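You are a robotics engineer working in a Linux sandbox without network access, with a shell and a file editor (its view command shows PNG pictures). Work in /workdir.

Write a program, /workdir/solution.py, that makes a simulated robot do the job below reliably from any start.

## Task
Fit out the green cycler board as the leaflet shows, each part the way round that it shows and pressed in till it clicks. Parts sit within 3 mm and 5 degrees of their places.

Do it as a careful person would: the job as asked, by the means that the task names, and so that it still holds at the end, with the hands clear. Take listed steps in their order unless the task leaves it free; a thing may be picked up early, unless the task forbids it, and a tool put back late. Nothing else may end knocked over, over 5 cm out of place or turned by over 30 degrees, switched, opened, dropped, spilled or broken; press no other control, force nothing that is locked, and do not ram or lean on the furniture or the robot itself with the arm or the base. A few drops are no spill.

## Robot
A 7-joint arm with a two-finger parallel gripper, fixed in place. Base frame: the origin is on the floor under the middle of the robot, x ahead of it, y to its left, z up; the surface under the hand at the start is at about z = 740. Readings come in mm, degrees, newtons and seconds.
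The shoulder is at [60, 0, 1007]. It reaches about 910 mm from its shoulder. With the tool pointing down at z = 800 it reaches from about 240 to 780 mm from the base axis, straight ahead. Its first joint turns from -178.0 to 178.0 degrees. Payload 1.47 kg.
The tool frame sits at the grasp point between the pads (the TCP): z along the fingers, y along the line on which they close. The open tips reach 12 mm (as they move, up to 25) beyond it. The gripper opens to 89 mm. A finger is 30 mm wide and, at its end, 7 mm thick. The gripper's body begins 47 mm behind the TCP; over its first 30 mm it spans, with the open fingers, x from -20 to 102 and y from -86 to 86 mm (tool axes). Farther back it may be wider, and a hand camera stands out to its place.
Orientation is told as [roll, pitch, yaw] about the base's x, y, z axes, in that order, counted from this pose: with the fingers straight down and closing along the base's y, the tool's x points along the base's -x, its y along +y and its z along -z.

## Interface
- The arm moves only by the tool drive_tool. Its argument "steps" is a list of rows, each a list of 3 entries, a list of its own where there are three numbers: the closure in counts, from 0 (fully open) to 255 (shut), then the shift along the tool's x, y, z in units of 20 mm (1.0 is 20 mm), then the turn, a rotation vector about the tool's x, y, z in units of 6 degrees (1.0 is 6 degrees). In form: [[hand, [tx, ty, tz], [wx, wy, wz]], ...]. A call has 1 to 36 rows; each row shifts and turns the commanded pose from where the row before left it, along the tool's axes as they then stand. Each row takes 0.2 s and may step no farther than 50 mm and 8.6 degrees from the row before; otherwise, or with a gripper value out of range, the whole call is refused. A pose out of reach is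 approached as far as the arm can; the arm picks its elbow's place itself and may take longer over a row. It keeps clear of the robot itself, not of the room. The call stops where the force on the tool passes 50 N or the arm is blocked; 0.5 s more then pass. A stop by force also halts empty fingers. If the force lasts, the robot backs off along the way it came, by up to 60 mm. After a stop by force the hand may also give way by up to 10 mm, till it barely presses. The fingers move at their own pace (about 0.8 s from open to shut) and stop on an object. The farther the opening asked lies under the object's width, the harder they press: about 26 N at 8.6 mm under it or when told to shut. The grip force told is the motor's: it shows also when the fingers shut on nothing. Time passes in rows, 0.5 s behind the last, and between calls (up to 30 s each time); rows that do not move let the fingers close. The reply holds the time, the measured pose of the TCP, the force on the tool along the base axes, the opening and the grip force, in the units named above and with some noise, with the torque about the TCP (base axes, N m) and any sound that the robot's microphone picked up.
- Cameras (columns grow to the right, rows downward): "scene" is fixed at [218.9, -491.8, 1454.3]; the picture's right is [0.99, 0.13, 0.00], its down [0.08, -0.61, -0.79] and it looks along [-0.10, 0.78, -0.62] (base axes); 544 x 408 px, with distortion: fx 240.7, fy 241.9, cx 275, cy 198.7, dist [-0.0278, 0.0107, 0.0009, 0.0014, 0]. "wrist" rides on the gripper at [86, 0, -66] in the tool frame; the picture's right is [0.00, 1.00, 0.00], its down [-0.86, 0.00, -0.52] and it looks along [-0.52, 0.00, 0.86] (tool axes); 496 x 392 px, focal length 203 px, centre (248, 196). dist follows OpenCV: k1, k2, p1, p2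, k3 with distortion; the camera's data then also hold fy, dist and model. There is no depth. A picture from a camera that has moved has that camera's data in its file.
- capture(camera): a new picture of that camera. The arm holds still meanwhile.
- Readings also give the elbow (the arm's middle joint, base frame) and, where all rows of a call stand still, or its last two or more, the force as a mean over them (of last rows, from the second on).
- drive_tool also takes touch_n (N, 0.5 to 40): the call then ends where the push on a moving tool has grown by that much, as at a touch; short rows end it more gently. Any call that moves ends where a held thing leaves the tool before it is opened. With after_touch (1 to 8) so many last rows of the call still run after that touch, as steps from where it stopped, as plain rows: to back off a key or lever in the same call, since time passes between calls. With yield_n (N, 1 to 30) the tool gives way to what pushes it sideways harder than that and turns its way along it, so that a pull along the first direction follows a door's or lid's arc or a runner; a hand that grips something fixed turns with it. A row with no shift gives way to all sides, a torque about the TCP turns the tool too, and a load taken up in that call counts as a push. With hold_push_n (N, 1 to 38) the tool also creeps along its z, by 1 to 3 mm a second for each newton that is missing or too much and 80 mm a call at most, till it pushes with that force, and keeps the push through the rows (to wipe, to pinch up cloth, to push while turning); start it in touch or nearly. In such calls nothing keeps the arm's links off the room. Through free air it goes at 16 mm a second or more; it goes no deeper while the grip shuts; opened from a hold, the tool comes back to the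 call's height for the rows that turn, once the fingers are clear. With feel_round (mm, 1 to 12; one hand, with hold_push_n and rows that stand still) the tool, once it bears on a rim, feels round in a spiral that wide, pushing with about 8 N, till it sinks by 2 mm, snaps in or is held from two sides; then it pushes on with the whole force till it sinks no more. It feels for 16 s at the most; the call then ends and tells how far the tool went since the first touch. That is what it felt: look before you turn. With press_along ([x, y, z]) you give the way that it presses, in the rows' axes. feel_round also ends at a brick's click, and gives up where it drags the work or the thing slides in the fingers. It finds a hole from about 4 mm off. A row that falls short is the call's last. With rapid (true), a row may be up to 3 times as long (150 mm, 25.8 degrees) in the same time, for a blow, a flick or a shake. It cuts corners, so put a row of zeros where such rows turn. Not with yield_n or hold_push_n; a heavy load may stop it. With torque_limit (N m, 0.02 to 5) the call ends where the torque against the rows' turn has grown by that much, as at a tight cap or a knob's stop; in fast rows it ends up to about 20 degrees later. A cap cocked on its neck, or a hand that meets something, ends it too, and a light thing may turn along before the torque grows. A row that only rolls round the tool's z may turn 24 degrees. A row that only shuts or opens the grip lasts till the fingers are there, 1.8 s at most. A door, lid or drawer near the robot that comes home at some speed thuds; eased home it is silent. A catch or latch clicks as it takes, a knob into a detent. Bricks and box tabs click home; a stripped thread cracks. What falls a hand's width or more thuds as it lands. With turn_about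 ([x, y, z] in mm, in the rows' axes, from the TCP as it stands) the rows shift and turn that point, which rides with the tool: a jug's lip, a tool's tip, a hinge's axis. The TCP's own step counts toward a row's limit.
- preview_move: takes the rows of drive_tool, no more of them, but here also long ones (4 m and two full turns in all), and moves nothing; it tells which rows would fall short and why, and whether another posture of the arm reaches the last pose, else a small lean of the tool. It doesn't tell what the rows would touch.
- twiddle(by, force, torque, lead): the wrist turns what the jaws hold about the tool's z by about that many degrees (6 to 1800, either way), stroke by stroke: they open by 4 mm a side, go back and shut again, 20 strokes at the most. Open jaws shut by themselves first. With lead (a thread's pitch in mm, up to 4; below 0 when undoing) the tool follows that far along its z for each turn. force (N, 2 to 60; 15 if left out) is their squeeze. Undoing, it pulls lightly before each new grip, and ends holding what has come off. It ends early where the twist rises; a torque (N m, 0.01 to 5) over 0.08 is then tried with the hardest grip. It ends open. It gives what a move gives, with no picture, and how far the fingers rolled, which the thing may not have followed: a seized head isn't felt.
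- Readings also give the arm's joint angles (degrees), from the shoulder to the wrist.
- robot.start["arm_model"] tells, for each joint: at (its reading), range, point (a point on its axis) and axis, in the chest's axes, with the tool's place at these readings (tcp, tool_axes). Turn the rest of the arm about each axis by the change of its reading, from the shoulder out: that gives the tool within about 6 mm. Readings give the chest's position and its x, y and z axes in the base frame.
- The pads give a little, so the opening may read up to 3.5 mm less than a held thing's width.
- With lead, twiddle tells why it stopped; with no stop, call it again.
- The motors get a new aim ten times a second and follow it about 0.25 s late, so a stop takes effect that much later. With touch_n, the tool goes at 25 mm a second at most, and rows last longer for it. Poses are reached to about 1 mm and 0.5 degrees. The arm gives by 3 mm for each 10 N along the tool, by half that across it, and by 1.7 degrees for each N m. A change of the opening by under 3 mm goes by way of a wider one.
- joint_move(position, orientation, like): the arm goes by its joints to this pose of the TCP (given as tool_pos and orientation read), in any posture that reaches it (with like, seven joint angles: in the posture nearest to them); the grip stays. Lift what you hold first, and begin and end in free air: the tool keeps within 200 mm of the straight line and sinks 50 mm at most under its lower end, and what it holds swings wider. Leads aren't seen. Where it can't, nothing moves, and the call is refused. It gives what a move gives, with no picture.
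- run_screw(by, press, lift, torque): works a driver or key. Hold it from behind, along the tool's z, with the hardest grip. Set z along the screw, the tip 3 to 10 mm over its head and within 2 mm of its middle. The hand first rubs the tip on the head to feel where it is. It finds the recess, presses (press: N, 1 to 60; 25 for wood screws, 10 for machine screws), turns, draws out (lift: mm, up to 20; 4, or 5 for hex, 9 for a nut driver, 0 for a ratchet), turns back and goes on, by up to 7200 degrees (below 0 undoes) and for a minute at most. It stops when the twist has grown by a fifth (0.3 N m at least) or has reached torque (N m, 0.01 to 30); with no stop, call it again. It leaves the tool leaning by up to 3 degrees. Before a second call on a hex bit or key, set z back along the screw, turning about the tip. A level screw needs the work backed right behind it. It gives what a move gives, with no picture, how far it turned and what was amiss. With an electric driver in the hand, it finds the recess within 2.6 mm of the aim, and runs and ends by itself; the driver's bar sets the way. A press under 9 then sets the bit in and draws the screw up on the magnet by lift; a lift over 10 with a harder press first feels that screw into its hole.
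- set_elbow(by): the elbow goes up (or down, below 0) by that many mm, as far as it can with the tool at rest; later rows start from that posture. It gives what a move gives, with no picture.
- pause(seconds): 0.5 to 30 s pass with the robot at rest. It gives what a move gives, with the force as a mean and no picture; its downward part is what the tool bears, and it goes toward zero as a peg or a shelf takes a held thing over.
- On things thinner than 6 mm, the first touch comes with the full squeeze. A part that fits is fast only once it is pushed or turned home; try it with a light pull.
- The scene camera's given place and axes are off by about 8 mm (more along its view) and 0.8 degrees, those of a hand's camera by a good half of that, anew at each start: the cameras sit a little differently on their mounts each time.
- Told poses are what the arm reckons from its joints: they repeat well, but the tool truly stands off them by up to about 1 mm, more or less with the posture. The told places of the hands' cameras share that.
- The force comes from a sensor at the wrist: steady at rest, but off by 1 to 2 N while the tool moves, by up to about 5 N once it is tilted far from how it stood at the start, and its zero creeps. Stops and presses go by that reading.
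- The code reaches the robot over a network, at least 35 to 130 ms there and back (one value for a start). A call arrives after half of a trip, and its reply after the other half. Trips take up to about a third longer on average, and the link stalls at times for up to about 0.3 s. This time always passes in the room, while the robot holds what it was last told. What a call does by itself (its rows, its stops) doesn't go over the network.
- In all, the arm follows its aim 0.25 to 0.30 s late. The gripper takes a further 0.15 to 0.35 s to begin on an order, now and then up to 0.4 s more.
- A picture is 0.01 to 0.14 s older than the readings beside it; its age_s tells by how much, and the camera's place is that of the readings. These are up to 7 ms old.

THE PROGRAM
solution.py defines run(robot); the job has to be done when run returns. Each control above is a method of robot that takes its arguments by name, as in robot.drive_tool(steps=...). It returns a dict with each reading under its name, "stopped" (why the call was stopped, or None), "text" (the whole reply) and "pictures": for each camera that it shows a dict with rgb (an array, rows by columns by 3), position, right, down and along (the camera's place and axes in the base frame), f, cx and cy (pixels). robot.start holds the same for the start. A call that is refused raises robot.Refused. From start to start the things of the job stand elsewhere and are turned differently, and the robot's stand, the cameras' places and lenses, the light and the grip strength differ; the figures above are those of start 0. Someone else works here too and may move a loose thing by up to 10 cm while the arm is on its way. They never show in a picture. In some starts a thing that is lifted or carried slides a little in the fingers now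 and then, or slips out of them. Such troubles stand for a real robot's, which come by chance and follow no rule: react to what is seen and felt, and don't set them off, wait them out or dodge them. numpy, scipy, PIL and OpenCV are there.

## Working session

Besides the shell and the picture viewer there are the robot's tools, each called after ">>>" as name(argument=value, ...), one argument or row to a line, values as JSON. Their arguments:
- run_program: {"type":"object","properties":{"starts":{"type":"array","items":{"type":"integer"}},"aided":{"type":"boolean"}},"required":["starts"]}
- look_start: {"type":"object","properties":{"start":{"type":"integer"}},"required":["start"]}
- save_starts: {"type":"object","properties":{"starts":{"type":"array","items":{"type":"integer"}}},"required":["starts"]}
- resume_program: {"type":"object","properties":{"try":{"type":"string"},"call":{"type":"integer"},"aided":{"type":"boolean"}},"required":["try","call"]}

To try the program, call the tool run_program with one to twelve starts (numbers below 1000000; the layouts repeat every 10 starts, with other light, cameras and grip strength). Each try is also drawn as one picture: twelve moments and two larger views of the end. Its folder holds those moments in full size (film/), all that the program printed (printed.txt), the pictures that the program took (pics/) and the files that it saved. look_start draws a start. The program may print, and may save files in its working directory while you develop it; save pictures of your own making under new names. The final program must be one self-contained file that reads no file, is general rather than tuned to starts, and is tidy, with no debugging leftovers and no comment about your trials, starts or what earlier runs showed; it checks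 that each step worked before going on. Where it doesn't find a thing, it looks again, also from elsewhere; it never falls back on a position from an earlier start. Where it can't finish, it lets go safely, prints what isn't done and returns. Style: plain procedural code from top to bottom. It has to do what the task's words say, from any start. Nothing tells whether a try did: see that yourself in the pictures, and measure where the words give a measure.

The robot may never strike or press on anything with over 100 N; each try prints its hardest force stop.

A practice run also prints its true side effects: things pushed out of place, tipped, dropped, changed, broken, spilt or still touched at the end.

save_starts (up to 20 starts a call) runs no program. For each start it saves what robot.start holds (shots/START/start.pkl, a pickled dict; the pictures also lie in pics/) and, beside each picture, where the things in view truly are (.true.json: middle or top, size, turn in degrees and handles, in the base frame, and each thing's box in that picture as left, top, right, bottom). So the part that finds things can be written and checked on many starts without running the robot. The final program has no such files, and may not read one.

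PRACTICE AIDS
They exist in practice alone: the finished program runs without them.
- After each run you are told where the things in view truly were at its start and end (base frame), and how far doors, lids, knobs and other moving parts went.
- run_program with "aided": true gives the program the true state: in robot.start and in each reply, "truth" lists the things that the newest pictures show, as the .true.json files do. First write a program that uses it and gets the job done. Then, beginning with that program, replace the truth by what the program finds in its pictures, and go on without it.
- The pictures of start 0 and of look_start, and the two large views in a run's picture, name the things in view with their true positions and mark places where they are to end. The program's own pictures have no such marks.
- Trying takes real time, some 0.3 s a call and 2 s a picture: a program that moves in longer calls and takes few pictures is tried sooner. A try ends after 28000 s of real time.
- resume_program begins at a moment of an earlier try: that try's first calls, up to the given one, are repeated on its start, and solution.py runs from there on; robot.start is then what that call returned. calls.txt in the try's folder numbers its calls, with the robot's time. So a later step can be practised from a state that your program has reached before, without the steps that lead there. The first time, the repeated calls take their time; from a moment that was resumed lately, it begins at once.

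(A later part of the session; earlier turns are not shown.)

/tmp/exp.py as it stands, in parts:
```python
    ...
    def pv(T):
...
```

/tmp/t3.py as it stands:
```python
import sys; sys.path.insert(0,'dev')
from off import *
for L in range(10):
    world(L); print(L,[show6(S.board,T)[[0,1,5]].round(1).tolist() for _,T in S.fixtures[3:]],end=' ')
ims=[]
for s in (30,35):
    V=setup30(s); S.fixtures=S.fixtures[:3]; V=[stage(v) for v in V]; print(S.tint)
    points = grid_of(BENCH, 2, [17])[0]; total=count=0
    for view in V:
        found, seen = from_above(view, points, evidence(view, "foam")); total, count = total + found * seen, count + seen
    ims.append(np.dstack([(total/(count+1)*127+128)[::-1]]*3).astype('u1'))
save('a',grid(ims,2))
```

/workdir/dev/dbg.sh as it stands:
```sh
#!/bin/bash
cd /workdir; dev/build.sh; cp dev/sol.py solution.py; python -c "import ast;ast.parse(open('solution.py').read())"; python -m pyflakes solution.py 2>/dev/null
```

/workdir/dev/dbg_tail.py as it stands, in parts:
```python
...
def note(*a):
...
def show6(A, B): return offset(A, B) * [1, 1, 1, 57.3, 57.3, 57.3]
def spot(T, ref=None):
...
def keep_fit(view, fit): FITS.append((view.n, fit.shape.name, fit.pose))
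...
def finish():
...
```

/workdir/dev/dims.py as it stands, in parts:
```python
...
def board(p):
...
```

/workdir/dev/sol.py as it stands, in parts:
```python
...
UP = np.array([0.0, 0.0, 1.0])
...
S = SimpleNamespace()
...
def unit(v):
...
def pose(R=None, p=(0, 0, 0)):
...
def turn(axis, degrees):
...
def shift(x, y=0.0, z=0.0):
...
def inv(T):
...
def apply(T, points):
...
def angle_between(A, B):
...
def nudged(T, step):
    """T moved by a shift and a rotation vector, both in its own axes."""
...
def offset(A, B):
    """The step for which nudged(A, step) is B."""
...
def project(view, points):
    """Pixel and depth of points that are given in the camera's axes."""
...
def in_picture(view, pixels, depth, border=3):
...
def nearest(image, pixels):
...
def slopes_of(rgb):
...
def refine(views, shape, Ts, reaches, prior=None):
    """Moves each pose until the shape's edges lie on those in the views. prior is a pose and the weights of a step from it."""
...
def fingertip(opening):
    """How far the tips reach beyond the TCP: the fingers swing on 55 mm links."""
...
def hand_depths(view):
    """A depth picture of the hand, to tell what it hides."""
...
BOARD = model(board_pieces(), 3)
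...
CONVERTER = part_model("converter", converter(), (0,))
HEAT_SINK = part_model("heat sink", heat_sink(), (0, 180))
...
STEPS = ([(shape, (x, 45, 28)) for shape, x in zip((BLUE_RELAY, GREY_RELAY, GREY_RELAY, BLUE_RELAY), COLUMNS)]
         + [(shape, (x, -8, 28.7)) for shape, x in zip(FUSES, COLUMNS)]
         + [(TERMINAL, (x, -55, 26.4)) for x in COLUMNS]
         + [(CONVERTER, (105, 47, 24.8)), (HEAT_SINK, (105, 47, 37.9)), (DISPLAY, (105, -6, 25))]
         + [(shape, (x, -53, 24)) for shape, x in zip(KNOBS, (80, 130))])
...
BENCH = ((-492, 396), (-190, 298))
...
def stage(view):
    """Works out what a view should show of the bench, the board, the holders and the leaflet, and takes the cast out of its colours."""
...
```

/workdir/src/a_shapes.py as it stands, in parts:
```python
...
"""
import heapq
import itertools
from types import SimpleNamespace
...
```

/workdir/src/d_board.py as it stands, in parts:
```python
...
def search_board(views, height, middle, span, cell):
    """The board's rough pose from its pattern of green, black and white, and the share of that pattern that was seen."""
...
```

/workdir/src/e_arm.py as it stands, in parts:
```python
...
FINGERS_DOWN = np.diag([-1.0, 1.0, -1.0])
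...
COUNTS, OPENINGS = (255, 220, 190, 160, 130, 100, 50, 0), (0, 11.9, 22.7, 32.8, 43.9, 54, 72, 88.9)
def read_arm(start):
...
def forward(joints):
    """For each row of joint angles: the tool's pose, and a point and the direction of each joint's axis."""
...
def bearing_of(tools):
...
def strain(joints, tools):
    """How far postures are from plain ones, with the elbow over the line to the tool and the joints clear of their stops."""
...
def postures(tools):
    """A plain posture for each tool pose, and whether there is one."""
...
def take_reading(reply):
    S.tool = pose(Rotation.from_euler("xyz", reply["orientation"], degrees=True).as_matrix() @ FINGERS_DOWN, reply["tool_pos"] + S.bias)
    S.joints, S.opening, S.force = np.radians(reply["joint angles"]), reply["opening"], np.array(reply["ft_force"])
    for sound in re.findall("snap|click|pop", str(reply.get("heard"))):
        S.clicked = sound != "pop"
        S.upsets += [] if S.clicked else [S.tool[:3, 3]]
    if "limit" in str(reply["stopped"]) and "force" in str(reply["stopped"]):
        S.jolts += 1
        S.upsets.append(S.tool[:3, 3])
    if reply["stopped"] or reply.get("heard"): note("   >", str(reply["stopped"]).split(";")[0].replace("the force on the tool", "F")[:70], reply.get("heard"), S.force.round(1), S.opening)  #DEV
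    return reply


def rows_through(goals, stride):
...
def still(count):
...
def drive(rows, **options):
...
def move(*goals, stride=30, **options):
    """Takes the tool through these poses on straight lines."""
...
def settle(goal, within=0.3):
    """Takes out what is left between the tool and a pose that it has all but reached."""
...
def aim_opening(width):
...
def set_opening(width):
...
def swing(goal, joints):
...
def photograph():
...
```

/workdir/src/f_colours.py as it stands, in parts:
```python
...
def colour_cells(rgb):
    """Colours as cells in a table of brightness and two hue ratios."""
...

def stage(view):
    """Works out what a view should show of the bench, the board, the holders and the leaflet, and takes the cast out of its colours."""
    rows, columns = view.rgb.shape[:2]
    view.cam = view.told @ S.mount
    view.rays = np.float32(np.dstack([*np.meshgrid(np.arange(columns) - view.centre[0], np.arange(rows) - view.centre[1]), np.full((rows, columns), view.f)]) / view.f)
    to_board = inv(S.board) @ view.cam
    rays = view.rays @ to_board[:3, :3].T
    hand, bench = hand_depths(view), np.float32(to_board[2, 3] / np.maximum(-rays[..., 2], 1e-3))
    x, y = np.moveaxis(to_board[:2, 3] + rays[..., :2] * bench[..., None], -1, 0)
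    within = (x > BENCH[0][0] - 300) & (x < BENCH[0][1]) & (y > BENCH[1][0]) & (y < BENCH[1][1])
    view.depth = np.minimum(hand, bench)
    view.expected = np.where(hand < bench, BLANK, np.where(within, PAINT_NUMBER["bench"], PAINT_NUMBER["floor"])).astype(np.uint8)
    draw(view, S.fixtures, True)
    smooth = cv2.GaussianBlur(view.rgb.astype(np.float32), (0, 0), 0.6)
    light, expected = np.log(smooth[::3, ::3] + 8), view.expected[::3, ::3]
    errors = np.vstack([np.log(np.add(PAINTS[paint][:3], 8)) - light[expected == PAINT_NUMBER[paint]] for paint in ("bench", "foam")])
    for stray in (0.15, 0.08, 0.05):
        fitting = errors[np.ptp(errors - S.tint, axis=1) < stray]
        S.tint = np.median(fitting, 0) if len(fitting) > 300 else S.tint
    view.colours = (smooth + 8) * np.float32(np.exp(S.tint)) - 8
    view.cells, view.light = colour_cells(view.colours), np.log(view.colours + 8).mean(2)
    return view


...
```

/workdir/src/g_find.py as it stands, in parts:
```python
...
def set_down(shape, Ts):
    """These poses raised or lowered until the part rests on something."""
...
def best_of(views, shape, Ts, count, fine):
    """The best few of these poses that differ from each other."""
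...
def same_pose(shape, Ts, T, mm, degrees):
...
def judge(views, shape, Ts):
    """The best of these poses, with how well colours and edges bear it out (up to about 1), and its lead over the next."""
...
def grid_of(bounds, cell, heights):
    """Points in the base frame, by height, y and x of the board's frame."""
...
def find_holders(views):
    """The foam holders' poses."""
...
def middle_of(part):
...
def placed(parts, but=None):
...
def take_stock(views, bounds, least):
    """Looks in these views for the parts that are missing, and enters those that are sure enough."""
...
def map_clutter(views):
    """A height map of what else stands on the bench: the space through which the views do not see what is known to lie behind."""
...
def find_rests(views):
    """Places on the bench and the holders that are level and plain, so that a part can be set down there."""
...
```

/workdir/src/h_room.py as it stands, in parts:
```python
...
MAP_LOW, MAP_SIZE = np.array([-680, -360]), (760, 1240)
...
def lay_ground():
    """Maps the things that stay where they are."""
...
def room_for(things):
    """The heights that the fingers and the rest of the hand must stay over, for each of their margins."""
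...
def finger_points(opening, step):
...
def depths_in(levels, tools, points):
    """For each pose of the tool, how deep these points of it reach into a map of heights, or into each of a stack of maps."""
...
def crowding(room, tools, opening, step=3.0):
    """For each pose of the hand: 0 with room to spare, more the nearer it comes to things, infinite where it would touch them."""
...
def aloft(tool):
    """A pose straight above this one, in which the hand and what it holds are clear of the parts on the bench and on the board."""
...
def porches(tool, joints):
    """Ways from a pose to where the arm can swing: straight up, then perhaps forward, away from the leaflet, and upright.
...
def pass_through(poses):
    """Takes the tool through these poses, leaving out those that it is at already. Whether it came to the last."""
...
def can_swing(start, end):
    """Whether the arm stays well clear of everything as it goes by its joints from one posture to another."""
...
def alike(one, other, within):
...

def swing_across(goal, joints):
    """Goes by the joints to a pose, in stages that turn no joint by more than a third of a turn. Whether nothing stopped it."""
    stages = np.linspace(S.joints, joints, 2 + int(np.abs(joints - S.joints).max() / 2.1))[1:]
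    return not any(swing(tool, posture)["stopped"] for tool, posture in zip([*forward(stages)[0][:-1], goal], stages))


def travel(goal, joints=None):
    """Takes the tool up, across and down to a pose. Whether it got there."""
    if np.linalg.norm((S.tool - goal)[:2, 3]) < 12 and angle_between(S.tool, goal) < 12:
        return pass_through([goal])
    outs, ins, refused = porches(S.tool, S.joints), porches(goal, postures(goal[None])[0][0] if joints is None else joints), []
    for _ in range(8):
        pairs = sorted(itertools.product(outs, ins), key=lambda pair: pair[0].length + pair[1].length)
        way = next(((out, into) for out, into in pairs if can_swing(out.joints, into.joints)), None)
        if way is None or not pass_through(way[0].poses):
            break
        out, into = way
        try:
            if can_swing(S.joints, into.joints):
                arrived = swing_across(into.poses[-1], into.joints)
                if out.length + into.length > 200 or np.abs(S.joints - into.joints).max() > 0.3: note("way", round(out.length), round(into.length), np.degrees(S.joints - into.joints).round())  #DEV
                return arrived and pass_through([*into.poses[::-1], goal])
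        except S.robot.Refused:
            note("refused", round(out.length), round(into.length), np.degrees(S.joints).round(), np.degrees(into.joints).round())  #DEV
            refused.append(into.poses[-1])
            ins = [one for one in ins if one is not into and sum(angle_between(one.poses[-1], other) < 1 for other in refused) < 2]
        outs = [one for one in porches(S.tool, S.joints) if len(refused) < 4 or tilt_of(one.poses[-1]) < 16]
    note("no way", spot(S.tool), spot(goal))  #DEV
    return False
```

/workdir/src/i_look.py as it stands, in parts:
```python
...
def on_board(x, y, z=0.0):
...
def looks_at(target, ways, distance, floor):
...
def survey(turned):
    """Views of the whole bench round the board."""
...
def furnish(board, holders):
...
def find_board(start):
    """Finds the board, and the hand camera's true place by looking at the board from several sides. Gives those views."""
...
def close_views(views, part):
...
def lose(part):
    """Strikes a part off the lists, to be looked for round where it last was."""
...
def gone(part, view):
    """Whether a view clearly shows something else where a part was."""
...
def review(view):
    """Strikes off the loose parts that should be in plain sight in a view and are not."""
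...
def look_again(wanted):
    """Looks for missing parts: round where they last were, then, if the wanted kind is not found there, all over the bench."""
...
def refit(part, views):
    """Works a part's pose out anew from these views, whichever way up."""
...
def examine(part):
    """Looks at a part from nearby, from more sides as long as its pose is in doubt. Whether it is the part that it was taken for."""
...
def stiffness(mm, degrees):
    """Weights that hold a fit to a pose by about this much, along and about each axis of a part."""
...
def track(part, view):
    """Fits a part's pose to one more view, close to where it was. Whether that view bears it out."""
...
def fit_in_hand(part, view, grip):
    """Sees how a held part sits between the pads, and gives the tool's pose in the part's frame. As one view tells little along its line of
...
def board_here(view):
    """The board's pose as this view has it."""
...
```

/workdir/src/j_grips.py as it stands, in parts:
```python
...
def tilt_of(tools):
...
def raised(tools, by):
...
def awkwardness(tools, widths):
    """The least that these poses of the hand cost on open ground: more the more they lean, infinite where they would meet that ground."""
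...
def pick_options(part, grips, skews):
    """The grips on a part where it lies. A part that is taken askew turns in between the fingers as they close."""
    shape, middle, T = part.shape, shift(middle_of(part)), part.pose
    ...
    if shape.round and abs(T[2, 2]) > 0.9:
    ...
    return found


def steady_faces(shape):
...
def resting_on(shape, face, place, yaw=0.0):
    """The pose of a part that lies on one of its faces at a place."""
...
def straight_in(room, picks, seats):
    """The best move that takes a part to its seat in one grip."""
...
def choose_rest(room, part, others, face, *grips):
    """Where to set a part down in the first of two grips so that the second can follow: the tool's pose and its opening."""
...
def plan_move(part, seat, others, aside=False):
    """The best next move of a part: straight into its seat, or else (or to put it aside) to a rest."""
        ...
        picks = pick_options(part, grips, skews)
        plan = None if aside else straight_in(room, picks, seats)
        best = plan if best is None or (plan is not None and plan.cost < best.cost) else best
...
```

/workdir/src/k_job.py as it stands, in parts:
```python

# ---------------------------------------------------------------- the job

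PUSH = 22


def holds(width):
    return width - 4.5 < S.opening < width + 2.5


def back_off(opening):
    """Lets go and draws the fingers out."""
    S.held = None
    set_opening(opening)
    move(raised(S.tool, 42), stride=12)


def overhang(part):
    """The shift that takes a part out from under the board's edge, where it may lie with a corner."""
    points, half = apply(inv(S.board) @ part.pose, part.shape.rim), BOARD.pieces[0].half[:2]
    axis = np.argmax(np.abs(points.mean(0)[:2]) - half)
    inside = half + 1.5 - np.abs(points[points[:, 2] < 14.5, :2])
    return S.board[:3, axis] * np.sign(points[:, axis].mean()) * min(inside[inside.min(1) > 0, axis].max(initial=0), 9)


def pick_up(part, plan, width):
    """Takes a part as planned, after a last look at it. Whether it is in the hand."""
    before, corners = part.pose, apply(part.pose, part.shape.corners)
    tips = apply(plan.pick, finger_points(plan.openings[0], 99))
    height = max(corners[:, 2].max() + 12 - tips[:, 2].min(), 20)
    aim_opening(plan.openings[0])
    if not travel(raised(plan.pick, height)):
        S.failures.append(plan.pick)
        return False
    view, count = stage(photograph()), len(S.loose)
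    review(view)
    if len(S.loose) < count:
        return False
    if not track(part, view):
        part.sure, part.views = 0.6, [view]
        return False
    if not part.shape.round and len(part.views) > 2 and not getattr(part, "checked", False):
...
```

```bash
cd /workdir && python - <<'EOF'
def sub(p,a,b):
    s=open(p).read(); assert s.count(a)==1,(p,a,s.count(a)); open(p,'w').write(s.replace(a,b))
def between(p,a,b,new):
    s=open(p).read(); i=s.index(a); j=s.index(b,i) if b else len(s); open(p,'w').write(s[:i]+new+s[j:])
between('src/e_arm.py','    for sound in re.findall','    if reply["stopped"] or reply.get("heard"): note','''    heard, stopped = str(reply.get("heard")), str(reply["stopped"])
    S.latched += heard.count("snap") + heard.count("click") - heard.count("pop")
    S.jolts += "passed its limit" in stopped or "blocked" in stopped
''')
sub('src/j_grips.py','plan = None if aside else straight_in(room, picks, seats)','plan = None if aside or skews[0] else straight_in(room, picks, seats)')
sub('src/j_grips.py','A part that is taken askew turns in between the fingers as they close.','A part that is taken askew is held by two edges, or turns in between the fingers.')
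open('src/k_job.py','w').write('''

# ---------------------------------------------------------------- the job

PUSH, MOST_JOLTS = 22, 4


def holds(plan):
    return plan.width - 4.5 < S.opening < plan.width + 2.5


def back_off(opening):
    """Lets go and draws the fingers out."""
    S.held, start = None, S.tool
    set_opening(opening)
    move(start, raised(start, 42), stride=12)


def ease(idle):
    """Gives way to the force on the tool until little of it is left."""
    for _ in range(3):
        force = S.force - idle
        if np.linalg.norm(force) > 4:
            move(shift(0.12 * (force + S.tool[:3, 2] * (force @ S.tool[:3, 2]))) @ S.tool, stride=2)


def overhang(part):
    """The shift that takes a part out from under the board's edge, where it may lie with a corner."""
    points, half = apply(inv(S.board) @ part.pose, part.shape.rim), BOARD.pieces[0].half[:2]
    axis = np.argmax(np.abs(points.mean(0)[:2]) - half)
    inside = half + 1.5 - np.abs(points[points[:, 2] < 14.5, :2])
    return S.board[:3, axis] * np.sign(points[:, axis].mean()) * min(inside[inside.min(1) > 0, axis].max(initial=0), 9)


def still_there(part):
    """Takes a last look at a part from over it. Whether it lies as it did."""
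    before, view = part.pose, stage(photograph())
    review(view)
    if not any(other is part for other in S.loose):
        return False
    if not track(part, view):
        part.sure, part.views = 0.6, [view]
        return False
    if not part.shape.round and len(part.views) > 2 and not getattr(part, "checked", False):
        tracked, part.checked = part.pose, True
        refit(part, part.views)
        part.pose = tracked if same_pose(part.shape, tracked, part.pose, 2.5, 8) else part.pose
    return same_pose(part.shape, before, part.pose, 2, 5)


def allow_for_skew(part, plan, goal):
    """Tells from the opening how far a part that was taken askew has turned in between the fingers."""
    square = goal @ inv(plan.grip)
    poses = nudged(square, np.linspace(0, 1, 13)[:, None] * offset(square, part.pose))
    spans = np.ptp(apply(poses, part.shape.corners) @ goal[:3, 1], axis=1)
    best = np.abs(spans - S.opening).argmin()
    plan.grip, plan.width = inv(poses[best]) @ goal, spans[best]


def pick_up(part, plan):
    """Takes a part as planned. Whether it is in the hand."""
    before, tips = part.pose, apply(plan.pick, finger_points(plan.openings[0], 99))
    height = max(apply(before, part.shape.corners)[:, 2].max() + 12 - tips[:, 2].min(), 20)
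    aim_opening(plan.openings[0])
    if not travel(raised(plan.pick, height)):
        S.failures.append(plan.pick)
        return False
    if not still_there(part):
        return False
    goal = shift(middle_of(part) - apply(before, part.shape.body.mid)) @ plan.pick if part.shape.round else part.pose @ inv(before) @ plan.pick
    move(raised(goal, height - 8))
    settle(raised(goal, height - 8), 0.5)
    drive(still(2))
    idle = S.force[2]
    move(goal, stride=5, touch_n=6)
    if not alike(S.tool, goal, 1.5): note("down", show6(goal, S.tool), S.force.round(1))  #DEV
    if alike(S.tool, goal, 2.5):
        set_opening(0)
        if abs(S.opening - plan.width) > 1: note("shut", S.opening, plan.width, S.force.round(1))  #DEV
        if S.opening > plan.width + 1.5 and not plan.seated and not part.shape.round:
            allow_for_skew(part, plan, goal)
        if holds(plan):
            S.held, plan.grip, start = part, plan.grip @ inv(goal) @ S.tool, S.tool
            S.load, out = inv(plan.grip), shift(overhang(part))
            drive(rows_through([out @ raised(start, 1), out @ raised(start, 16)], 4) + still(2))
            if S.force[2] < idle - 1.5 or out[:3, 3].any(): note("lifted", out[:3, 3].round(1), S.opening, S.force.round(1))  #DEV
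            if S.force[2] > idle - 2.2:
                return True
            move(start, stride=4, touch_n=8)
            part.tries += 3
    S.failures.append(plan.pick)
    back_off(plan.openings[0])
    part.sure, part.views = 0.6, []
    return False


def hover_over(part, plan, height):
    """Brings the held part over its place and sees how it sits in the hand. Gives the view, or None if the part is not there."""
    if not travel(shift(0, 0, height) @ plan.target @ plan.grip) or not holds(plan):
        return None
    view = stage(photograph())
    plan.grips = fit_in_hand(part, view, plan.grip)
    plan.grip = plan.grips[0]
    return view


def set_down_at(part, plan):
    """Sets the held part down at a rest, and looks how it lies."""
    taken = plan.grip
    if hover_over(part, plan, 22) is None:
        return False
    goal = plan.target @ plan.grip if angle_between(taken, plan.grip) < 15 else plan.target @ taken
    goal = shift(UP * (apply(plan.target, part.shape.corners)[:, 2].min() - apply(goal @ inv(plan.grip), part.shape.corners)[:, 2].min())) @ goal
    move(shift(0, 0, 7) @ goal, stride=10)
    move(shift(0, 0, -4) @ goal, stride=2, touch_n=3)
    note("set down", show6(goal, S.tool)[:3], S.force.round(1))  #DEV
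    part.pose = set_down(part.shape, (S.tool @ inv(plan.grip))[None])[0]
    back_off(plan.openings[1])
    part.views, part.checked = [], True
    part.sure, part.lead = (1, 1) if track(part, stage(photograph())) else (0.6, 0)
    return True


def put_away(part, plan):
    """Sets down a held part that cannot go where it was to go, to be looked at anew."""
    part.pose, shape, others = S.tool @ inv(plan.grip), part.shape, [other for other in S.loose if other is not part]
    faces = steady_faces(shape)
    costs = awkwardness(np.array([resting_on(shape, face, S.board[:3, 3] + UP) @ plan.grip for face in faces]), np.full(len(faces), plan.width))
    for face in faces[np.argsort(costs)[:np.isfinite(costs).sum()]]:
        rest = choose_rest(room_for(placed(others)), part, others, face, *[(plan.grip, plan.width)] * 2) if holds(plan) else None
        if rest is not None:
            plan.target, plan.openings = rest[0] @ inv(plan.grip), (0, rest[1])
            if set_down_at(part, plan):
                part.lead = 0
                return
    if holds(plan):
        travel(aloft(pose(S.tool[:3, :3], min(S.rests, key=lambda rest: np.linalg.norm(rest - S.board[:3, 3]), default=on_board(0, -130)))))
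        move(shift(0, 0, -160) @ S.tool, stride=5, touch_n=4)
    part.pose = S.tool @ inv(plan.grip)
    back_off(min(plan.width + 12, OPENINGS[-1]))
    lose(part)


def caught():
    """Whether the held part is stopped both ways along the pads, as it is in its socket and not beside it."""
    start, way, stops = S.tool, unit(np.cross(S.tool[:3, 1], UP)), []
    for sign in (1, -1):
        stops.append(move(shift(3.5 * sign * way) @ start, stride=0.7, touch_n=4)["stopped"])
        move(start, stride=2)
    note("caught", [bool(stop) for stop in stops])  #DEV
    return all(stops)


def feel_in(part, plan, goal):
    """Lowers the held part to its seat, feeling for the socket, and presses. Whether it went in."""
    entry, latched, over = part.shape.entry, S.latched, shift(0, 0, part.shape.entry + 4) @ goal
    move(shift(0, 0, 6) @ over, over, stride=8)
    settle(over)
    idle = S.force
    move(shift(0, 0, -1) @ goal, stride=2, touch_n=4)
    note("touch", spot(S.tool, goal) @ np.kron(np.eye(2), goal[:3, :3].T @ S.board[:3, :3]), S.force.round(1), S.latched - latched)  #DEV
    if S.latched <= latched and (S.tool - goal)[2, 3] > 1.5:
        drive(still(10), hold_push_n=12, feel_round=4, press_along=(-UP @ S.tool[:3, :3]).tolist())
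        note("felt", spot(S.tool, goal) @ np.kron(np.eye(2), goal[:3, :3].T @ S.board[:3, :3]), S.force.round(1), S.latched - latched)  #DEV
    if S.latched <= latched and (S.tool - goal)[2, 3] < entry - 1:
        move(shift(0, 0, -9 - (S.tool - goal)[2, 3]) @ S.tool, stride=1, touch_n=PUSH)
        note("pushed", spot(S.tool, goal) @ np.kron(np.eye(2), goal[:3, :3].T @ S.board[:3, :3]), S.force.round(1), S.latched - latched)  #DEV
    ease(idle)
    if S.latched > latched or ((S.tool - goal)[2, 3] < entry - 4 and holds(plan) and caught()):
        return True
    move(shift(0, 0, entry + 10 - (S.tool - goal)[2, 3]) @ S.tool, stride=4)
    return False


def press_in(part, plan):
    """Puts the held part into its socket. Whether it went in."""
    view = hover_over(part, plan, part.shape.entry + 14)
    if view is None or len(plan.grips) < 2:
        return False
    seat, room = board_here(view) @ inv(S.board) @ plan.target, room_for(placed(S.loose, part))
    for grip in plan.grips:
        if holds(plan) and depths_in(room.fingers, (seat @ grip)[None], finger_points(plan.width, 4))[0, 0] < 2 and feel_in(part, plan, seat @ grip):
            return True
    return False


def standing(part, seat):
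    """Looks how far a part stands over its seat; None if it is not in that seat the right way round."""
    view, shape = stage(photograph()), part.shape
    part.pose = board_here(view) @ inv(S.board) @ seat
    views = close_views([view], part)
    if not views:
        return None
    Ts = np.array([part.pose @ shift(0, 0, z) @ turn("z", a) for z in np.arange(0, shape.entry + 1, 1.5) for a in (0, 180)])
    S.held = part
    T = best_of(views, shape, Ts, 1, True)
    fit = judge(views, shape, refine(views, shape, T, [2, 2, 2], (T[0], stiffness((0.3, 0.3, 2), 0.6))))
    S.held = None
    note("standing", spot(fit.pose, part.pose)[[0, 1, 2, 5]], "c%.2f e%.2f" % (fit.colour, fit.edges))  #DEV
    keep_fit(view, fit)  #DEV
    return (fit.pose - part.pose)[2, 3] if fit.sure > 0.55 and same_pose(shape, part.pose, fit.pose, 15, 10) else None


def press_on(part, seat):
    """Presses on a part with the shut fingertips, held across it."""
    top = apply(seat, (0, 0, part.shape.height))
    tools = np.array([shift(top + UP * fingertip(0)) @ pose(S.board[:3, :3]) @ turn("z", a) @ pose(FINGERS_DOWN) for a in range(0, 360, 30)])
    joints, good = postures(tools)
    costs = crowding(room_for(placed(S.loose, part)), shift(0, 0, 2) @ tools, 0) + strain(joints, tools) + np.abs(tools[:, :3, 0] @ S.board[:3, 0]) + 99 * ~good
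    aim_opening(0)
    goal = tools[np.argmin(costs)]
    if costs.min() < 99 and travel(shift(0, 0, part.shape.entry + 8) @ goal):
        drive(still(3))
        move(shift(0, 0, -1) @ goal, stride=3, touch_n=4)
        move(shift(0, 0, -11 - (S.tool - goal)[2, 3]) @ S.tool, stride=1, touch_n=PUSH + 6)
        note("pressed on", spot(S.tool, goal), S.force.round(1), S.latched, len(S.fitted))  #DEV
        move(shift(0, 0, 20) @ S.tool, stride=10)
        back_off(60)


def make_fast(part, seat, latched):
    """Makes sure, by eye and by ear, that a part which stands in its socket is home: more must be latched than before."""
    height = standing(part, seat)
    for _ in range(2):
        if height is not None and (S.latched <= latched or height > 2.5):
            press_on(part, seat)
            height = standing(part, seat)
    if height is None or height > 2.5:
        part.sure, part.views = 0.6, []
        return False
    S.loose, part.pose = [other for other in S.loose if other is not part], seat
    S.fitted.append(part)
    lay_ground()
    return True


def carry_out(part, plan, seat):
    """Makes one planned move. Whether the part is fitted after it."""
    grips = S.grips[part.shape.name]
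    plan.width, plan.grip = grips.widths[plan.number], grips.tools[plan.number]
    plan.target = plan.place @ inv(plan.grip)
    note("plan", part.shape.name, "%.1f" % plan.cost, "seat" if plan.seated else "rest", spot(part.pose), "tilt", tilt_of(plan.pick).round(), tilt_of(plan.place).round(), np.round(plan.openings, 1), "carry %.1f press %.1f" % (grips.carry[plan.number], grips.press[plan.number]))  #DEV
    if not pick_up(part, plan):
        return False
    latched = S.latched
    if plan.seated and press_in(part, plan):
        back_off(plan.openings[1])
        return make_fast(part, seat, latched)
    if plan.seated or not set_down_at(part, plan):
        S.failures += [plan.place] if holds(plan) else []
        put_away(part, plan)
    return False


def in_the_way(part, seat):
    """The loose parts that lie on the board near a seat."""
    return [other for other in S.loose if other is not part and (np.abs(apply(inv(S.board), middle_of(other))[:2]) < BOARD.pieces[0].half[:2] + 5).all()
            and np.linalg.norm((middle_of(other) - seat[:3, 3])[:2]) < 110 and other.tries < 4]


def fit_part(shape, seat):
    """Brings a part of this kind to its seat. Whether it is fitted."""
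    S.failures = []
    for _ in range(16):
        if S.traces or not any(part.shape is shape for part in S.loose):
            look_again(shape)
        choice = [part for part in S.loose if part.shape is shape]
        if not choice or min(part.tries for part in choice) > 9 or S.jolts >= MOST_JOLTS:
            return False
        part = min(choice, key=lambda part: (np.linalg.norm(middle_of(part) - seat[:3, 3]) > 40, part.tries // 3, -part.pose[2, 2]))
        mover = next(iter(in_the_way(part, seat)), part)
        mover.tries += 1
        if not examine(mover):
            continue
        if mover is part and part.tries < 7 and np.linalg.norm((part.pose - seat)[:2, 3]) < 2 and same_pose(shape, part.pose, seat, 14, 8):
            latched = S.latched
            press_on(part, seat)
            if make_fast(part, seat, latched - 1):
                return True
            continue
        home = seat if mover is part else S.board @ shift(next(at for kind, at in STEPS if kind is mover.shape))
        plan = plan_move(mover, home, [other for other in S.loose if other is not mover], mover is not part)
        if plan is None:
            note("no plan", mover.shape.name, spot(mover.pose))  #DEV
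            mover.sure = min(mover.sure, 0.7)
        elif carry_out(mover, plan, seat):
            return True
    return False


def is_taken(at):
    return any(np.linalg.norm(part.pose[:3, 3] - on_board(*at)) < 5 for part in S.fitted)


def check_board():
    """Strikes off the fitted parts that are no longer in their seats, and presses on the others while fewer are latched than fitted."""
    views = [view for x in (-90, 0, 90) for view in looks_at(on_board(x, 0, 40), [(90, 25)], 180, 120)]
    for part in [part for part in S.fitted if sum(gone(part, view) for view in views) > 1]:
        lose(part)
    lay_ground()
    for part in S.fitted[::-1]:
        covered = part.shape is CONVERTER and any(other.shape is HEAT_SINK for other in S.fitted)
        if S.latched < len(S.fitted) and not covered and S.jolts < MOST_JOLTS:
            press_on(part, part.pose)
    note("checked", len(S.fitted), S.latched)  #DEV


def take_bearings(start):
    """Finds the board, the holders, the parts and the free places on the bench. Whether the board was found."""
    views = find_board(start)
    if views is None:
        return False
    views += survey(0)
    furnish(S.board, find_holders(views))
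    views = [stage(view) for view in views]
    take_stock(views, BENCH, 0.55)
    S.clutter = map_clutter(views)
    S.rests = find_rests(views)
    lay_ground()
    note("stock", len(S.loose), len(S.rests), show6(np.eye(4), S.mount))  #DEV
    return True


def run(robot):
    vars(S).update(robot=robot, arm=read_arm(robot.start), bias=np.zeros(3), pictures=0, closure=0, latched=0, jolts=0, mount=np.eye(4), tint=np.zeros(3),
                   held=None, loose=[], fitted=[], mistakes=[], traces=[], failures=[], grips={}, clutter=np.zeros(MAP_SIZE, np.float32))
    take_reading(robot.start)
    if not take_bearings(robot.start):
        print("Not done: the board was not found, so no part is fitted.")
        return
    for _ in range(2):
        for part in S.loose:
            part.tries = 0
        for shape, at in STEPS:
            bears = shape is not HEAT_SINK or any(part.shape is CONVERTER for part in S.fitted)
            if not is_taken(at) and bears and S.jolts < MOST_JOLTS:
                note("==== step", STEPS.index((shape, at)), shape.name)  #DEV
                fit_part(shape, S.board @ shift(at))
        check_board()
        if len(S.fitted) == len(STEPS):
            break
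    move(aloft(S.tool))
    for shape, at in STEPS:
        if not is_taken(at):
            print(f"Not done: the {shape.name} at x = {at[0]}, y = {at[1]} mm on the board.")
    finish()  #DEV
''')
EOF
sed -i 's/MAX_HITS, MAX_TIME, MAX_PICS = .*/MAX_HITS, MAX_TIME, MAX_PICS = 2, 2400, 190/' dev/dbg_tail.py
sed -i 's/STEPS.index((shape, at))/[a for _, a in STEPS].index(at)/' src/k_job.py
dev/dbg.sh; cat dev/dry.py; sed -n '/^def take_stock/,/^def map_clutter/p' src/g_find.py
```

```text
# dry run of planner + travel on stored worlds
import sys; sys.path.insert(0,'/workdir/dev')
from off import *
class R: Refused=ValueError
def fmove(*goals,**k):
    for g in goals:
        for T in nudged(S.tool,np.linspace(0,1,5)[1:,None]*offset(S.tool,g)):
            q,ok=solve_joints(T[None],S.joints[None],8); S.joints=q[0]
        S.tool=g
    return {"stopped":None}
def fswing(g,q): S.tool=g; S.joints=q; return {"stopped":None}
sol.move=fmove; sol.swing=fswing
msgs=[]; sol.note=lambda *a: msgs.append(" ".join(map(str,a[:3])))
for L in map(int,sys.argv[1:]):
    world(L); S.robot=R; S.opening=40; S.closure=130; S.joints=S.arm.at.copy(); S.tool=S.arm.tool.copy(); out=[]; t0=time.time()
    for shape,at in STEPS:
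        seat=S.board@shift(at); part=[p for p in S.loose if p.shape is shape][0]; line=[]
        for k in range(4):
            plan=plan_move(part,seat,[o for o in S.loose if o is not part])
            if plan is None: line.append('NOPLAN'); break
            g=S.grips[shape.name].tools[plan.number]; S.held=None; S.opening=plan.openings[0]; aim_opening(S.opening); msgs.clear()
            a=travel(raised(plan.pick,40)); fmove(plan.pick); S.held=part; S.load=inv(g); S.opening=S.grips[shape.name].widths[plan.number]; S.closure=255
            b=travel(shift(0,0,25)@plan.place); fmove(plan.place); S.held=None
            line.append('%.0f%s%.0f/%.0f%s'%(plan.cost,'s' if plan.seated else 'r',tilt_of(plan.pick),tilt_of(plan.place),'' if a and b else ' FAIL%d%d'%(a,b))+''.join('('+m[4:]+')' for m in msgs if m[:3]=='way' and sum(map(float,m.split()[1:3]))>150))
            part.pose=plan.place@inv(g)
            if plan.seated: break
        part.pose=seat; S.loose=[o for o in S.loose if o is not part]; S.fitted.append(part); lay_ground()
        out.append(shape.name[0]+shape.name.split()[-1][0]+':'+','.join(line))
    print(L,' '.join(out),'%.0fs'%(time.time()-t0),flush=True)
def take_stock(views, bounds, least):
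    """Looks in these views for the parts that are missing, and enters those that are sure enough."""
    lacking, found, known = missing(), [], placed(S.loose + S.fitted)
    for (shape, count), places in zip(lacking, spots(views, [shape for shape, _ in lacking], bounds, known)):
        for _, middle in places[:count + 7]:
            good = [part for part in found if part.sure > 0.85]
            taken = [middle_of(part) for part in good] + [spot for kind, spot in S.mistakes if kind is shape]
            if sum(part.shape is shape for part in good) < count and all(np.linalg.norm((middle - spot)[:2]) > 14 for spot in taken):
                near = best_views(views, middle, 5)
                if near:
                    found.append(locate(near, shape, middle, known + placed(good)))
                    found[-1].views, found[-1].tries = near, 0
    for part in sorted(found, key=lambda part: -part.sure):
        if part.sure > least and any(shape is part.shape for shape, _ in missing()) and not overlaps(part, S.loose + S.fitted):
            S.loose.append(part)


def map_clutter(views):
```

```bash
cd /workdir && grep -n "slopes\|\.rays\|\.colours\|\.cells" src/*.py dev/off.py | cut -c1-170; sed -n '/^def colour_cells/,/^def paint_table/p' src/f_colours.py; sed -n '/^def map_clutter/,$p' src/g_find.py; cat src/c_hand.py | tail -12
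```

```text
src/b_edges.py:60:    slopes = lookup(view.slopes, pixel[:, None] + steps[:, None] * normal[:, None])
src/b_edges.py:61:    across = slopes[..., :3] * normal[:, None, :1] + slopes[..., 3:] * normal[:, None, 1:]
src/b_edges.py:62:    strength = np.sqrt(np.maximum(2 * (across ** 2).sum(-1) - (slopes ** 2).sum(-1), 1e-9))
src/b_edges.py:86:def slopes_of(rgb):
src/e_arm.py:144:    view.depth, view.slopes = hand_depths(view), slopes_of(view.rgb)
src/f_colours.py:71:            if view.rays[part].size:
src/f_colours.py:72:                depth = cast(inv(M)[:3, 3], view.rays[part] @ np.float32(M[:3, :3]), piece)
src/f_colours.py:83:    view.rays = np.float32(np.dstack([*np.meshgrid(np.arange(columns) - view.centre[0], np.arange(rows) - view.centre[1]), np.full((rows, columns), vi
src/f_colours.py:85:    rays = view.rays @ to_board[:3, :3].T
src/f_colours.py:98:    view.colours = (smooth + 8) * np.float32(np.exp(S.tint)) - 8
src/f_colours.py:99:    view.cells, view.light = colour_cells(view.colours), np.log(view.colours + 8).mean(2)
src/f_colours.py:109:    for name in ("rgb", "slopes", "rays", "depth", "expected", "cells", "light"):
src/f_colours.py:118:    own = LIKELY[PAINT_NUMBER[paint]][view.cells]
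src/f_colours.py:119:    odds = (own + ANY_COLOUR / 8) / (LIKELY[view.expected, view.cells] + 0.02 * (ANY_PAINT[view.cells] - own) + ANY_COLOUR)
src/g_find.py:250:        due = LIKELY[view.expected, view.cells]
src/g_find.py:251:        strange = due < 0.1 * (ANY_PAINT[view.cells] - due) + ANY_COLOUR / 4
dev/off.py:16:    v.lens=None; v.cam=v.told@he; v.slopes=slopes_of(v.rgb); v.depth=hand_depths(v); return v
def colour_cells(rgb):
    """Colours as cells in a table of brightness and two hue ratios."""
    light = np.log(rgb + 8.0)
    measures = np.stack([light.mean(-1), light[..., 0] - light[..., 1], light[..., 2] - light[..., 1]], -1)
    return np.ravel_multi_index(tuple(np.moveaxis((measures - CELL_LOW) / CELL_SIZE, -1, 0).astype(int)), CELLS, mode="clip")


def paint_table(red, green, blue, stray):
def map_clutter(views):
    """A height map of what else stands on the bench: the space through which the views do not see what is known to lie behind."""
    bounds = [(low, low + size) for low, size in zip(MAP_LOW, MAP_SIZE[::-1])]
    points = grid_of(bounds, 4, np.arange(3, 160, 5))
    hidden, count = np.zeros(points.shape[:-1], np.float32), np.zeros(points.shape[:-1], np.float32)
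    for view in views:
        view = cut(view, None, None, placed(S.loose + S.fitted))
        telling = np.isin(view.expected, [PAINT_NUMBER[paint] for paint in ("bench", "foam", "board")])
        due = LIKELY[view.expected, view.cells]
        strange = due < 0.1 * (ANY_PAINT[view.cells] - due) + ANY_COLOUR / 4
        pixel, depth = project(view, apply(np.float32(inv(view.cam)), points))
        seen = in_picture(view, pixel, depth) & (depth < 500)
        seen[seen] = nearest(telling, pixel[seen]) & (nearest(view.depth, pixel[seen]) > depth[seen])
        count += seen
        hidden[seen] += nearest(strange, pixel[seen])
    filled = (hidden > 0.6 * count) & (count > 0)
    heights = np.float32(np.cumprod(ndimage.maximum_filter1d(filled, 3, 0), 0).sum(0) * 5.0 - 5).clip(0)
    heights = cv2.resize(heights, MAP_SIZE[::-1], interpolation=cv2.INTER_NEAREST)
    known = widened(height_map(placed(S.loose), S.heights), [6])[..., 0]
    heights[((known > 0) & (heights < known + 25)) | (cv2.erode(on_bench(), np.ones((21, 21), np.uint8)) == 0)] = 0
    return heights


def on_bench():
    x, y = np.meshgrid(np.arange(MAP_SIZE[1]) + MAP_LOW[0], np.arange(MAP_SIZE[0]) + MAP_LOW[1])
    return np.uint8((x < BENCH[0][1]) & (y > BENCH[1][0]))


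def find_rests(views):
    """Places on the bench and the holders that are level and plain, so that a part can be set down there."""
    level = (widened(np.maximum(S.heights, S.clutter), [24])[..., 0] + widened(-S.heights, [24])[..., 0] < 1) & (widened(1 - on_bench(), [45])[..., 0] == 0)
    rests = []
    for y in range(-140, 240, 12):
        for x in range(-360, 350, 12):
            cell = (y - MAP_LOW[1], x - MAP_LOW[0])
            if level[cell] and all(np.linalg.norm(on_board(x, y)[:2] - rest[:2]) > 35 for rest in rests):
                points = grid_of(((x - 20, x + 21), (y - 20, y + 21)), 1.5, [S.heights[cell]])[0]
                looks = [from_above(view, points, view.light) for view in best_views(views, on_board(x, y, S.heights[cell]), 2)]
                if looks and all(np.abs(light - cv2.blur(light, (9, 9))).max() < 0.14 for light, _ in looks):
                    rests.append(on_board(x, y, S.heights[cell]))
    return rests

def hand_depths(view):
    """A depth picture of the hand, to tell what it hides."""
    depths = np.full(view.rgb.shape[:2], 1e6, np.float32)
    to_camera = inv(view.cam) @ view.tool
    for wide, outline in finger_outlines(view.opening)[::-1]:
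        for side in (1, -1):
            pixel, _ = project(view, apply(to_camera, [(x, side * y, z) for x in (-wide, wide) for y, z in outline]))
            cv2.fillConvexPoly(depths, cv2.convexHull(np.int32(pixel.round())), 1.0)
    pixel, _ = project(view, apply(to_camera, (22, 0, -47)))
    depths[int(pixel[1]):] = 1
    return cv2.erode(depths, np.ones((5, 5), np.uint8))
```

```bash
cd /workdir && python - <<'EOF'
s=open('dev/dry.py').read()
s=s.replace("msgs=[]; sol.note","""_tr=sol.travel
def travel(goal):
    q0,T0=S.joints.copy(),S.tool.copy(); ok=_tr(goal)
    if not ok:
        q=postures(goal[None]); outs,ins=porches(T0,q0),porches(goal,q[0][0])
        print('  FAIL from',spot(T0),np.degrees(q0).round(),'to',spot(goal),np.degrees(q[0][0]).round(),q[1],len(outs),len(ins),'selfok',sum(can_swing(o.joints,o.joints) for o in outs),sum(can_swing(o.joints,o.joints) for o in ins),'now',spot(S.tool),np.degrees(S.joints).round())
        S.joints=q[0][0]; S.tool=goal
    return ok
msgs=[]; sol.note""")
open('dev/dry.py','w').write(s)
EOF
(OMP_NUM_THREADS=1 python dev/dry.py 9 > /tmp/d1.txt 2>&1 &) ; OMP_NUM_THREADS=1 python dev/dry.py 1 2>&1 | grep "FAIL from" | sed 's/  */ /g; s/\. / /g'; sleep 8; grep "FAIL from" /tmp/d1.txt | sed 's/  */ /g; s/\. / /g'
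```

```text
 FAIL from [-333 -28 47.] t150 y120 [ 54 21 18 141 18 -12 -24.] to [-311 -25 84.] t120 y-150 [ 54 42 -10 94 55 90 -145.] [ True] 27 27 selfok 27 27 now [-333 -28 104.] t150 y120 [ 58 10 14 142 18 -2 -22.]
 FAIL from [-75 -31 55.] t150 y-90 [ 168 -5 -139 161 -28 -13 -168.] to [-272 -175 67.] t119 y147 [ 67 -9 -19 174 114 51 -164.] [ True] 27 9 selfok 27 9 now [-75 -31 105.] t150 y-90 [ 162 -1 -139 147 -104 -11 -96.]
 FAIL from [-289 21 44.] t120 y30 [ 79 37 10 112 -68 75 149.] to [ 25 -30 79.] t150 y-90 [ 30 4 3 147 86 6 83.] [ True] 36 27 selfok 32 27 now [-289 21 133.] t150 y30 [ 63 14 14 119 -41 56 118.]
```

```bash
cd /workdir && cat > dev/ed.py <<'EOF'
def sub(p,a,b):
    p='/workdir/'+p; s=open(p).read(); assert s.count(a)==1,(p,a,s.count(a)); open(p,'w').write(s.replace(a,b))
def between(p,a,b,new):
    p='/workdir/'+p; s=open(p).read(); i=s.index(a); j=s.index(b,i) if b else len(s); open(p,'w').write(s[:i]+new+s[j:])
EOF
PYTHONPATH=dev python - <<'EOF'
from ed import *
between('src/h_room.py','def swing_across(',None,'''def swing_across(goal, joints):
    """Goes by the joints to a pose, in stages that turn no joint by more than a third of a turn. Whether nothing stopped it."""
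    stages = np.linspace(S.joints, joints, 2 + int(np.abs(joints - S.joints).max() / 2.1))[1:]
    return not any(swing(tool, posture)["stopped"] for tool, posture in zip([*forward(stages)[0][:-1], goal], stages))


def route(outs, ins):
    """The shortest way out and way in between which the arm can swing, if need be by way of a high, plain posture."""
    pairs = sorted(itertools.product(outs, ins), key=lambda pair: pair[0].length + pair[1].length)
    for out, into in pairs:
        if out.length + into.length < 330 and can_swing(out.joints, into.joints):
            return out, [], into
    if pairs:
        ends = np.array([end.joints for end in pairs[0]])
        high = np.r_[bearing_of(forward(ends)[0]).mean(), np.radians((-15, 0, 115, 0, 80)), ends[:, 6].mean()]
        out, into = (next((end for end in sorted(some, key=lambda end: end.length) if can_swing(end.joints, high)), None) for some in (outs, ins))
        if out and into:
            return out, [high], into
    return None


def travel(goal, joints=None):
    """Takes the tool up, across and down to a pose. Whether it got there."""
    if np.linalg.norm((S.tool - goal)[:2, 3]) < 12 and angle_between(S.tool, goal) < 12:
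        return pass_through([goal])
    ins, refused = porches(goal, postures(goal[None])[0][0] if joints is None else joints), []
    for _ in range(8):
        outs = [out for out in porches(S.tool, S.joints) if len(refused) < 4 or tilt_of(out.poses[-1]) < 16]
        for out in outs:
            out.joints = S.joints if alike(out.poses[-1], S.tool, 2) else out.joints
        way = route(outs, ins)
        if way is None or not pass_through(way[0].poses):
            break
        out, high, into = way
        try:
            if can_swing(S.joints, [*high, into.joints][0]):
                arrived = all(swing_across(forward(posture[None])[0][0], posture) for posture in high) and swing_across(into.poses[-1], into.joints)
                if out.length + into.length > 200 or high or np.abs(S.joints - into.joints).max() > 0.3: note("way", round(out.length), round(into.length), "high" * len(high), np.degrees(S.joints - into.joints).round())  #DEV
                return arrived and pass_through([*into.poses[::-1], goal])
        except S.robot.Refused:
            note("refused", round(out.length), round(into.length), "high" * len(high), np.degrees(S.joints).round(), np.degrees(into.joints).round())  #DEV
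            refused.append(into.poses[-1])
            ins = [one for one in ins if one is not into and sum(angle_between(one.poses[-1], other) < 1 for other in refused) < 2]
    note("no way", spot(S.tool), spot(goal))  #DEV
    return False
''')
# lighter views
sub('src/e_arm.py','view.depth, view.slopes = hand_depths(view), slopes_of(view.rgb)','view.depth = hand_depths(view)')
sub('src/f_colours.py','''    for name in ("rgb", "slopes", "rays", "depth", "expected", "cells", "light"):
        setattr(piece, name, getattr(view, name)[part].copy())
    piece.centre = view.centre - (part[1].start, part[0].start)
''','''    for name in ("rgb", "rays", "depth", "expected", "cells", "light"):
        setattr(piece, name, getattr(view, name)[part].copy())
    piece.centre, piece.slopes = view.centre - (part[1].start, part[0].start), slopes_of(piece.rgb)
''')
sub('src/f_colours.py','''    rows, columns = view.rgb.shape[:2]
    view.cam = view.told @ S.mount
    view.rays = np.float32(np.dstack([*np.meshgrid(np.arange(columns) - view.centre[0], np.arange(rows) - view.centre[1]), np.full((rows, columns), view.f)]) / view.f)
''','''    view.cam, view.rays = view.told @ S.mount, rays_of(*view.rgb.shape[:2], view.f, *view.centre)
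''')
sub('src/f_colours.py','def stage(view):','''@functools.lru_cache(2)
def rays_of(rows, columns, f, cx, cy):
    return np.float32(np.dstack([*np.meshgrid(np.arange(columns) - cx, np.arange(rows) - cy), np.full((rows, columns), f)]) / f)


def stage(view):''')
sub('src/f_colours.py','''    view.colours = (smooth + 8) * np.float32(np.exp(S.tint)) - 8
    view.cells, view.light = colour_cells(view.colours), np.log(view.colours + 8).mean(2)
''','''    colours = (smooth + 8) * np.float32(np.exp(S.tint)) - 8
    view.cells, view.light = np.int32(colour_cells(colours)), np.log(colours + 8).mean(2)
''')
sub('src/a_shapes.py','import heapq\n','import functools\nimport heapq\n')
sub('src/g_find.py','points = grid_of(bounds, 4, np.arange(3, 160, 5))','points = np.float32(grid_of(bounds, 4, np.arange(3, 160, 5)))')
sub('src/g_find.py','''        pixel, depth = project(view, apply(np.float32(inv(view.cam)), points))
        seen = in_picture(view, pixel, depth) & (depth < 500)
        seen[seen] = nearest(telling, pixel[seen]) & (nearest(view.depth, pixel[seen]) > depth[seen])
        count += seen
        hidden[seen] += nearest(strange, pixel[seen])
''','''        for level, layer in enumerate(points):
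            pixel, depth = project(view, apply(np.float32(inv(view.cam)), layer))
            seen = in_picture(view, pixel, depth) & (depth < 500)
            seen[seen] = nearest(telling, pixel[seen]) & (nearest(view.depth, pixel[seen]) > depth[seen])
            count[level] += seen
            hidden[level][seen] += nearest(strange, pixel[seen])
''')
EOF
sed -n '/^def board_in_view/,$p' src/d_board.py; sed -n '/^def grid_of/,/^def spots/p' src/g_find.py
```

```text
def board_in_view(view, rough):
    """The board's pose by one picture alone, and the share of its edges that the picture bears out."""
    rough, _ = search_board([view], rough[2, 3], rough[:2, 3], 240, 3)
    toward = unit(view.cam[:3, 3] - rough[:3, 3])
    Ts = np.array([shift(toward * d) @ rough @ shift(x, y) for d in (-14, -7, 0, 7, 14) for x, y in ((0, 0), (4, 0), (-4, 0), (0, 4), (0, -4))])
    Ts = refine([view], ROUGH_BOARD, Ts, [9, 9, 7, 5, 4, 3])
    found, count = edge_support([view], ROUGH_BOARD, Ts)
    Ts = refine([view], BOARD, Ts[[np.argmax(found)]], [3, 2, 2])
    found, count = edge_support([view], BOARD, Ts)
    return Ts[0], found[0] / max(count[0], 200)


def calibrate(views, boards, height):
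    """The board's level pose, and the correction to the hand camera's told place, that agree with the board's pose in each view."""
    corners = np.array([(x, y, 22) for x in (-140, 140) for y in (-65, 65)], float)
    seen = [apply(inv(view.cam) @ T, corners) for view, T in zip(views, boards)]

    def unpack(x):
        return shift(x[:3]) @ turn("z", x[3]), nudged(np.eye(4), x[4:])

    def misfit(x):
        board, mount = unpack(x)
        gaps = [(apply(view.told @ mount, points) - apply(board, corners)).ravel() for view, points in zip(views, seen)]
        return np.concatenate(gaps + [x[4:7] / 20, x[7:] * 3, [(x[2] - height) / 5]])

    first = np.r_[boards[0][:3, 3], np.degrees(np.arctan2(boards[0][1, 0], boards[0][0, 0])), np.zeros(6)]
    board, mount = unpack(least_squares(misfit, first, loss="soft_l1", x_scale=[1] * 7 + [0.005] * 3).x)
    free = [0, 1, 2, 5, 6, 7, 8, 9, 10, 11]
    for reach in (4, 3, 3, 2, 2, 2):
        H, g = np.eye(12) * 0.02, np.zeros(12)
        H[2, 2], g[2] = HEIGHT_TRUST, HEIGHT_TRUST * (height - board[2, 3])
        for view in views:
            view.cam = view.told @ mount
            t = edge_terms(view, BOARD, board[None], edges_seen(view, BOARD, board[None]), reach)
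            J = np.hstack([t.slope, t.camera_slope])
            weighted = J * (t.weight ** 2 / (1 + (t.distance / (0.4 * reach)) ** 2) ** 2)[:, None]
            H += weighted.T @ J
            g += weighted.T @ t.distance
        step = np.zeros(12)
        step[free] = np.linalg.solve(H[np.ix_(free, free)], g[free])
        board, mount = nudged(board, step[:6]), nudged(mount, step[6:])
    return board, mount
def grid_of(bounds, cell, heights):
    """Points in the base frame, by height, y and x of the board's frame."""
    z, y, x = np.meshgrid(heights, np.arange(*bounds[1], cell), np.arange(*bounds[0], cell), indexing="ij")
    return np.float32(apply(S.board, np.stack([x, y, z], -1)))


def spots(views, shapes, bounds, others):
```

```bash
cd /workdir && PYTHONPATH=dev python - <<'EOF'
from ed import *
sub('src/g_find.py','points = np.float32(grid_of(bounds, 4, np.arange(3, 160, 5)))','points = grid_of(bounds, 4, np.arange(3, 160, 5))')
sub('src/d_board.py','''    rough, _ = search_board([view], rough[2, 3], rough[:2, 3], 240, 3)
''','''    view.slopes, (rough, _) = slopes_of(view.rgb), search_board([view], rough[2, 3], rough[:2, 3], 240, 3)
''')
sub('dev/pv.py','v.slopes=slopes_of(v.rgb); ','')
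EOF
sed -n '/^def search_board/,/^def board_in_view/p' src/d_board.py | grep -n "refine\|edge_" ; dev/dbg.sh; OMP_NUM_THREADS=1 python /tmp/t3.py | tail -6; (OMP_NUM_THREADS=1 python dev/dry.py 9 > /tmp/d1.txt 2>&1 &) ; OMP_NUM_THREADS=1 python dev/dry.py 1 2>&1 | sed 's/  */ /g; s/\. / /g'; sleep 8; cat /tmp/d1.txt | sed 's/  */ /g; s/\. / /g'
```

```text
import 157 134
load 172 172
staged 247 247
{'rgb': 0.6, 'depth': 0.8, 'rays': 2.3, 'expected': 0.2, 'cells': 0.8, 'light': 0.8}
1 br:2s9/10 gr:1s0/0 gr:1s1/0 br:1s1/0 rf:12s61/30 yf:12r4/10,8s60/30 bf:16r37/30,8s60/30 gf:16r30/30,8s60/30 tb:1s1/0 tb:1s1/0 tb:2s1/0 tb:1s1/0 cc:2s10/10 hs:11r46/50,1s0/0 dd:1s1/0 rk:2s1/0 wk:2s1/0 32s
peak MB 378
 FAIL from [-273 -176 27.] t119 y147 [ 125 14 -74 171 121 69 -168.] to [-25 -30 79.] t150 y-90 [ 38 3 5 147 96 1 81.] [ True] 6 27 selfok 6 27 now [-273 -176 103.] t119 y147 [ 168 30 -118 174 111 77 -145.]
9 br:3s52/30 gr:2s10/10 gr:3s21/20 br:7r31/60,1s0/0 rf:12r12/0,8s60/30 yf:11s60/30 bf:11s61/30 FAIL10 gf:12r11/10,8s60/30 tb:1s1/0 tb:6r30/60,1s0/0 tb:1s2/0 tb:2s23/20 cc:1s11/0 hs:3s14/30 dd:5s27/10 rk:3s9/10 wk:NOPLAN 34s
peak MB 345Traceback (most recent call last):
  File "/tmp/t3.py", line 8, in <module>
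    furnish(S.board,find_holders(views)); mb('holders'); views=[stage(v) for v in views]
                    ~~~~~~~~~~~~^^^^^^^
  File "/workdir/dev/sol.py", line 976, in find_holders
    holders.append(refine(views, HOLDER, T[None], [6, 6, 4, 3, 2, 2], (T, np.diag([0, 0, 1e4, 1e8, 1e8, 0])))[0])
                   ~~~~~~^^^^^^^^^^^^^^^^^^^^^^^^^^^^^^^^^^^^^^^^^^^^^^^^^^^^^^^^^^^^^^^^^^^^^^^^^^^^^^^^^^^^
  File "/workdir/dev/sol.py", line 268, in refine
    t = edge_terms(view, shape, Ts, mask, reach)
  File "/workdir/dev/sol.py", line 226, in edge_terms
    slopes = lookup(view.slopes, pixel[:, None] + steps[:, None] * normal[:, None])
                    ^^^^^^^^^^^
AttributeError: 'types.SimpleNamespace' object has no attribute 'slopes'
```

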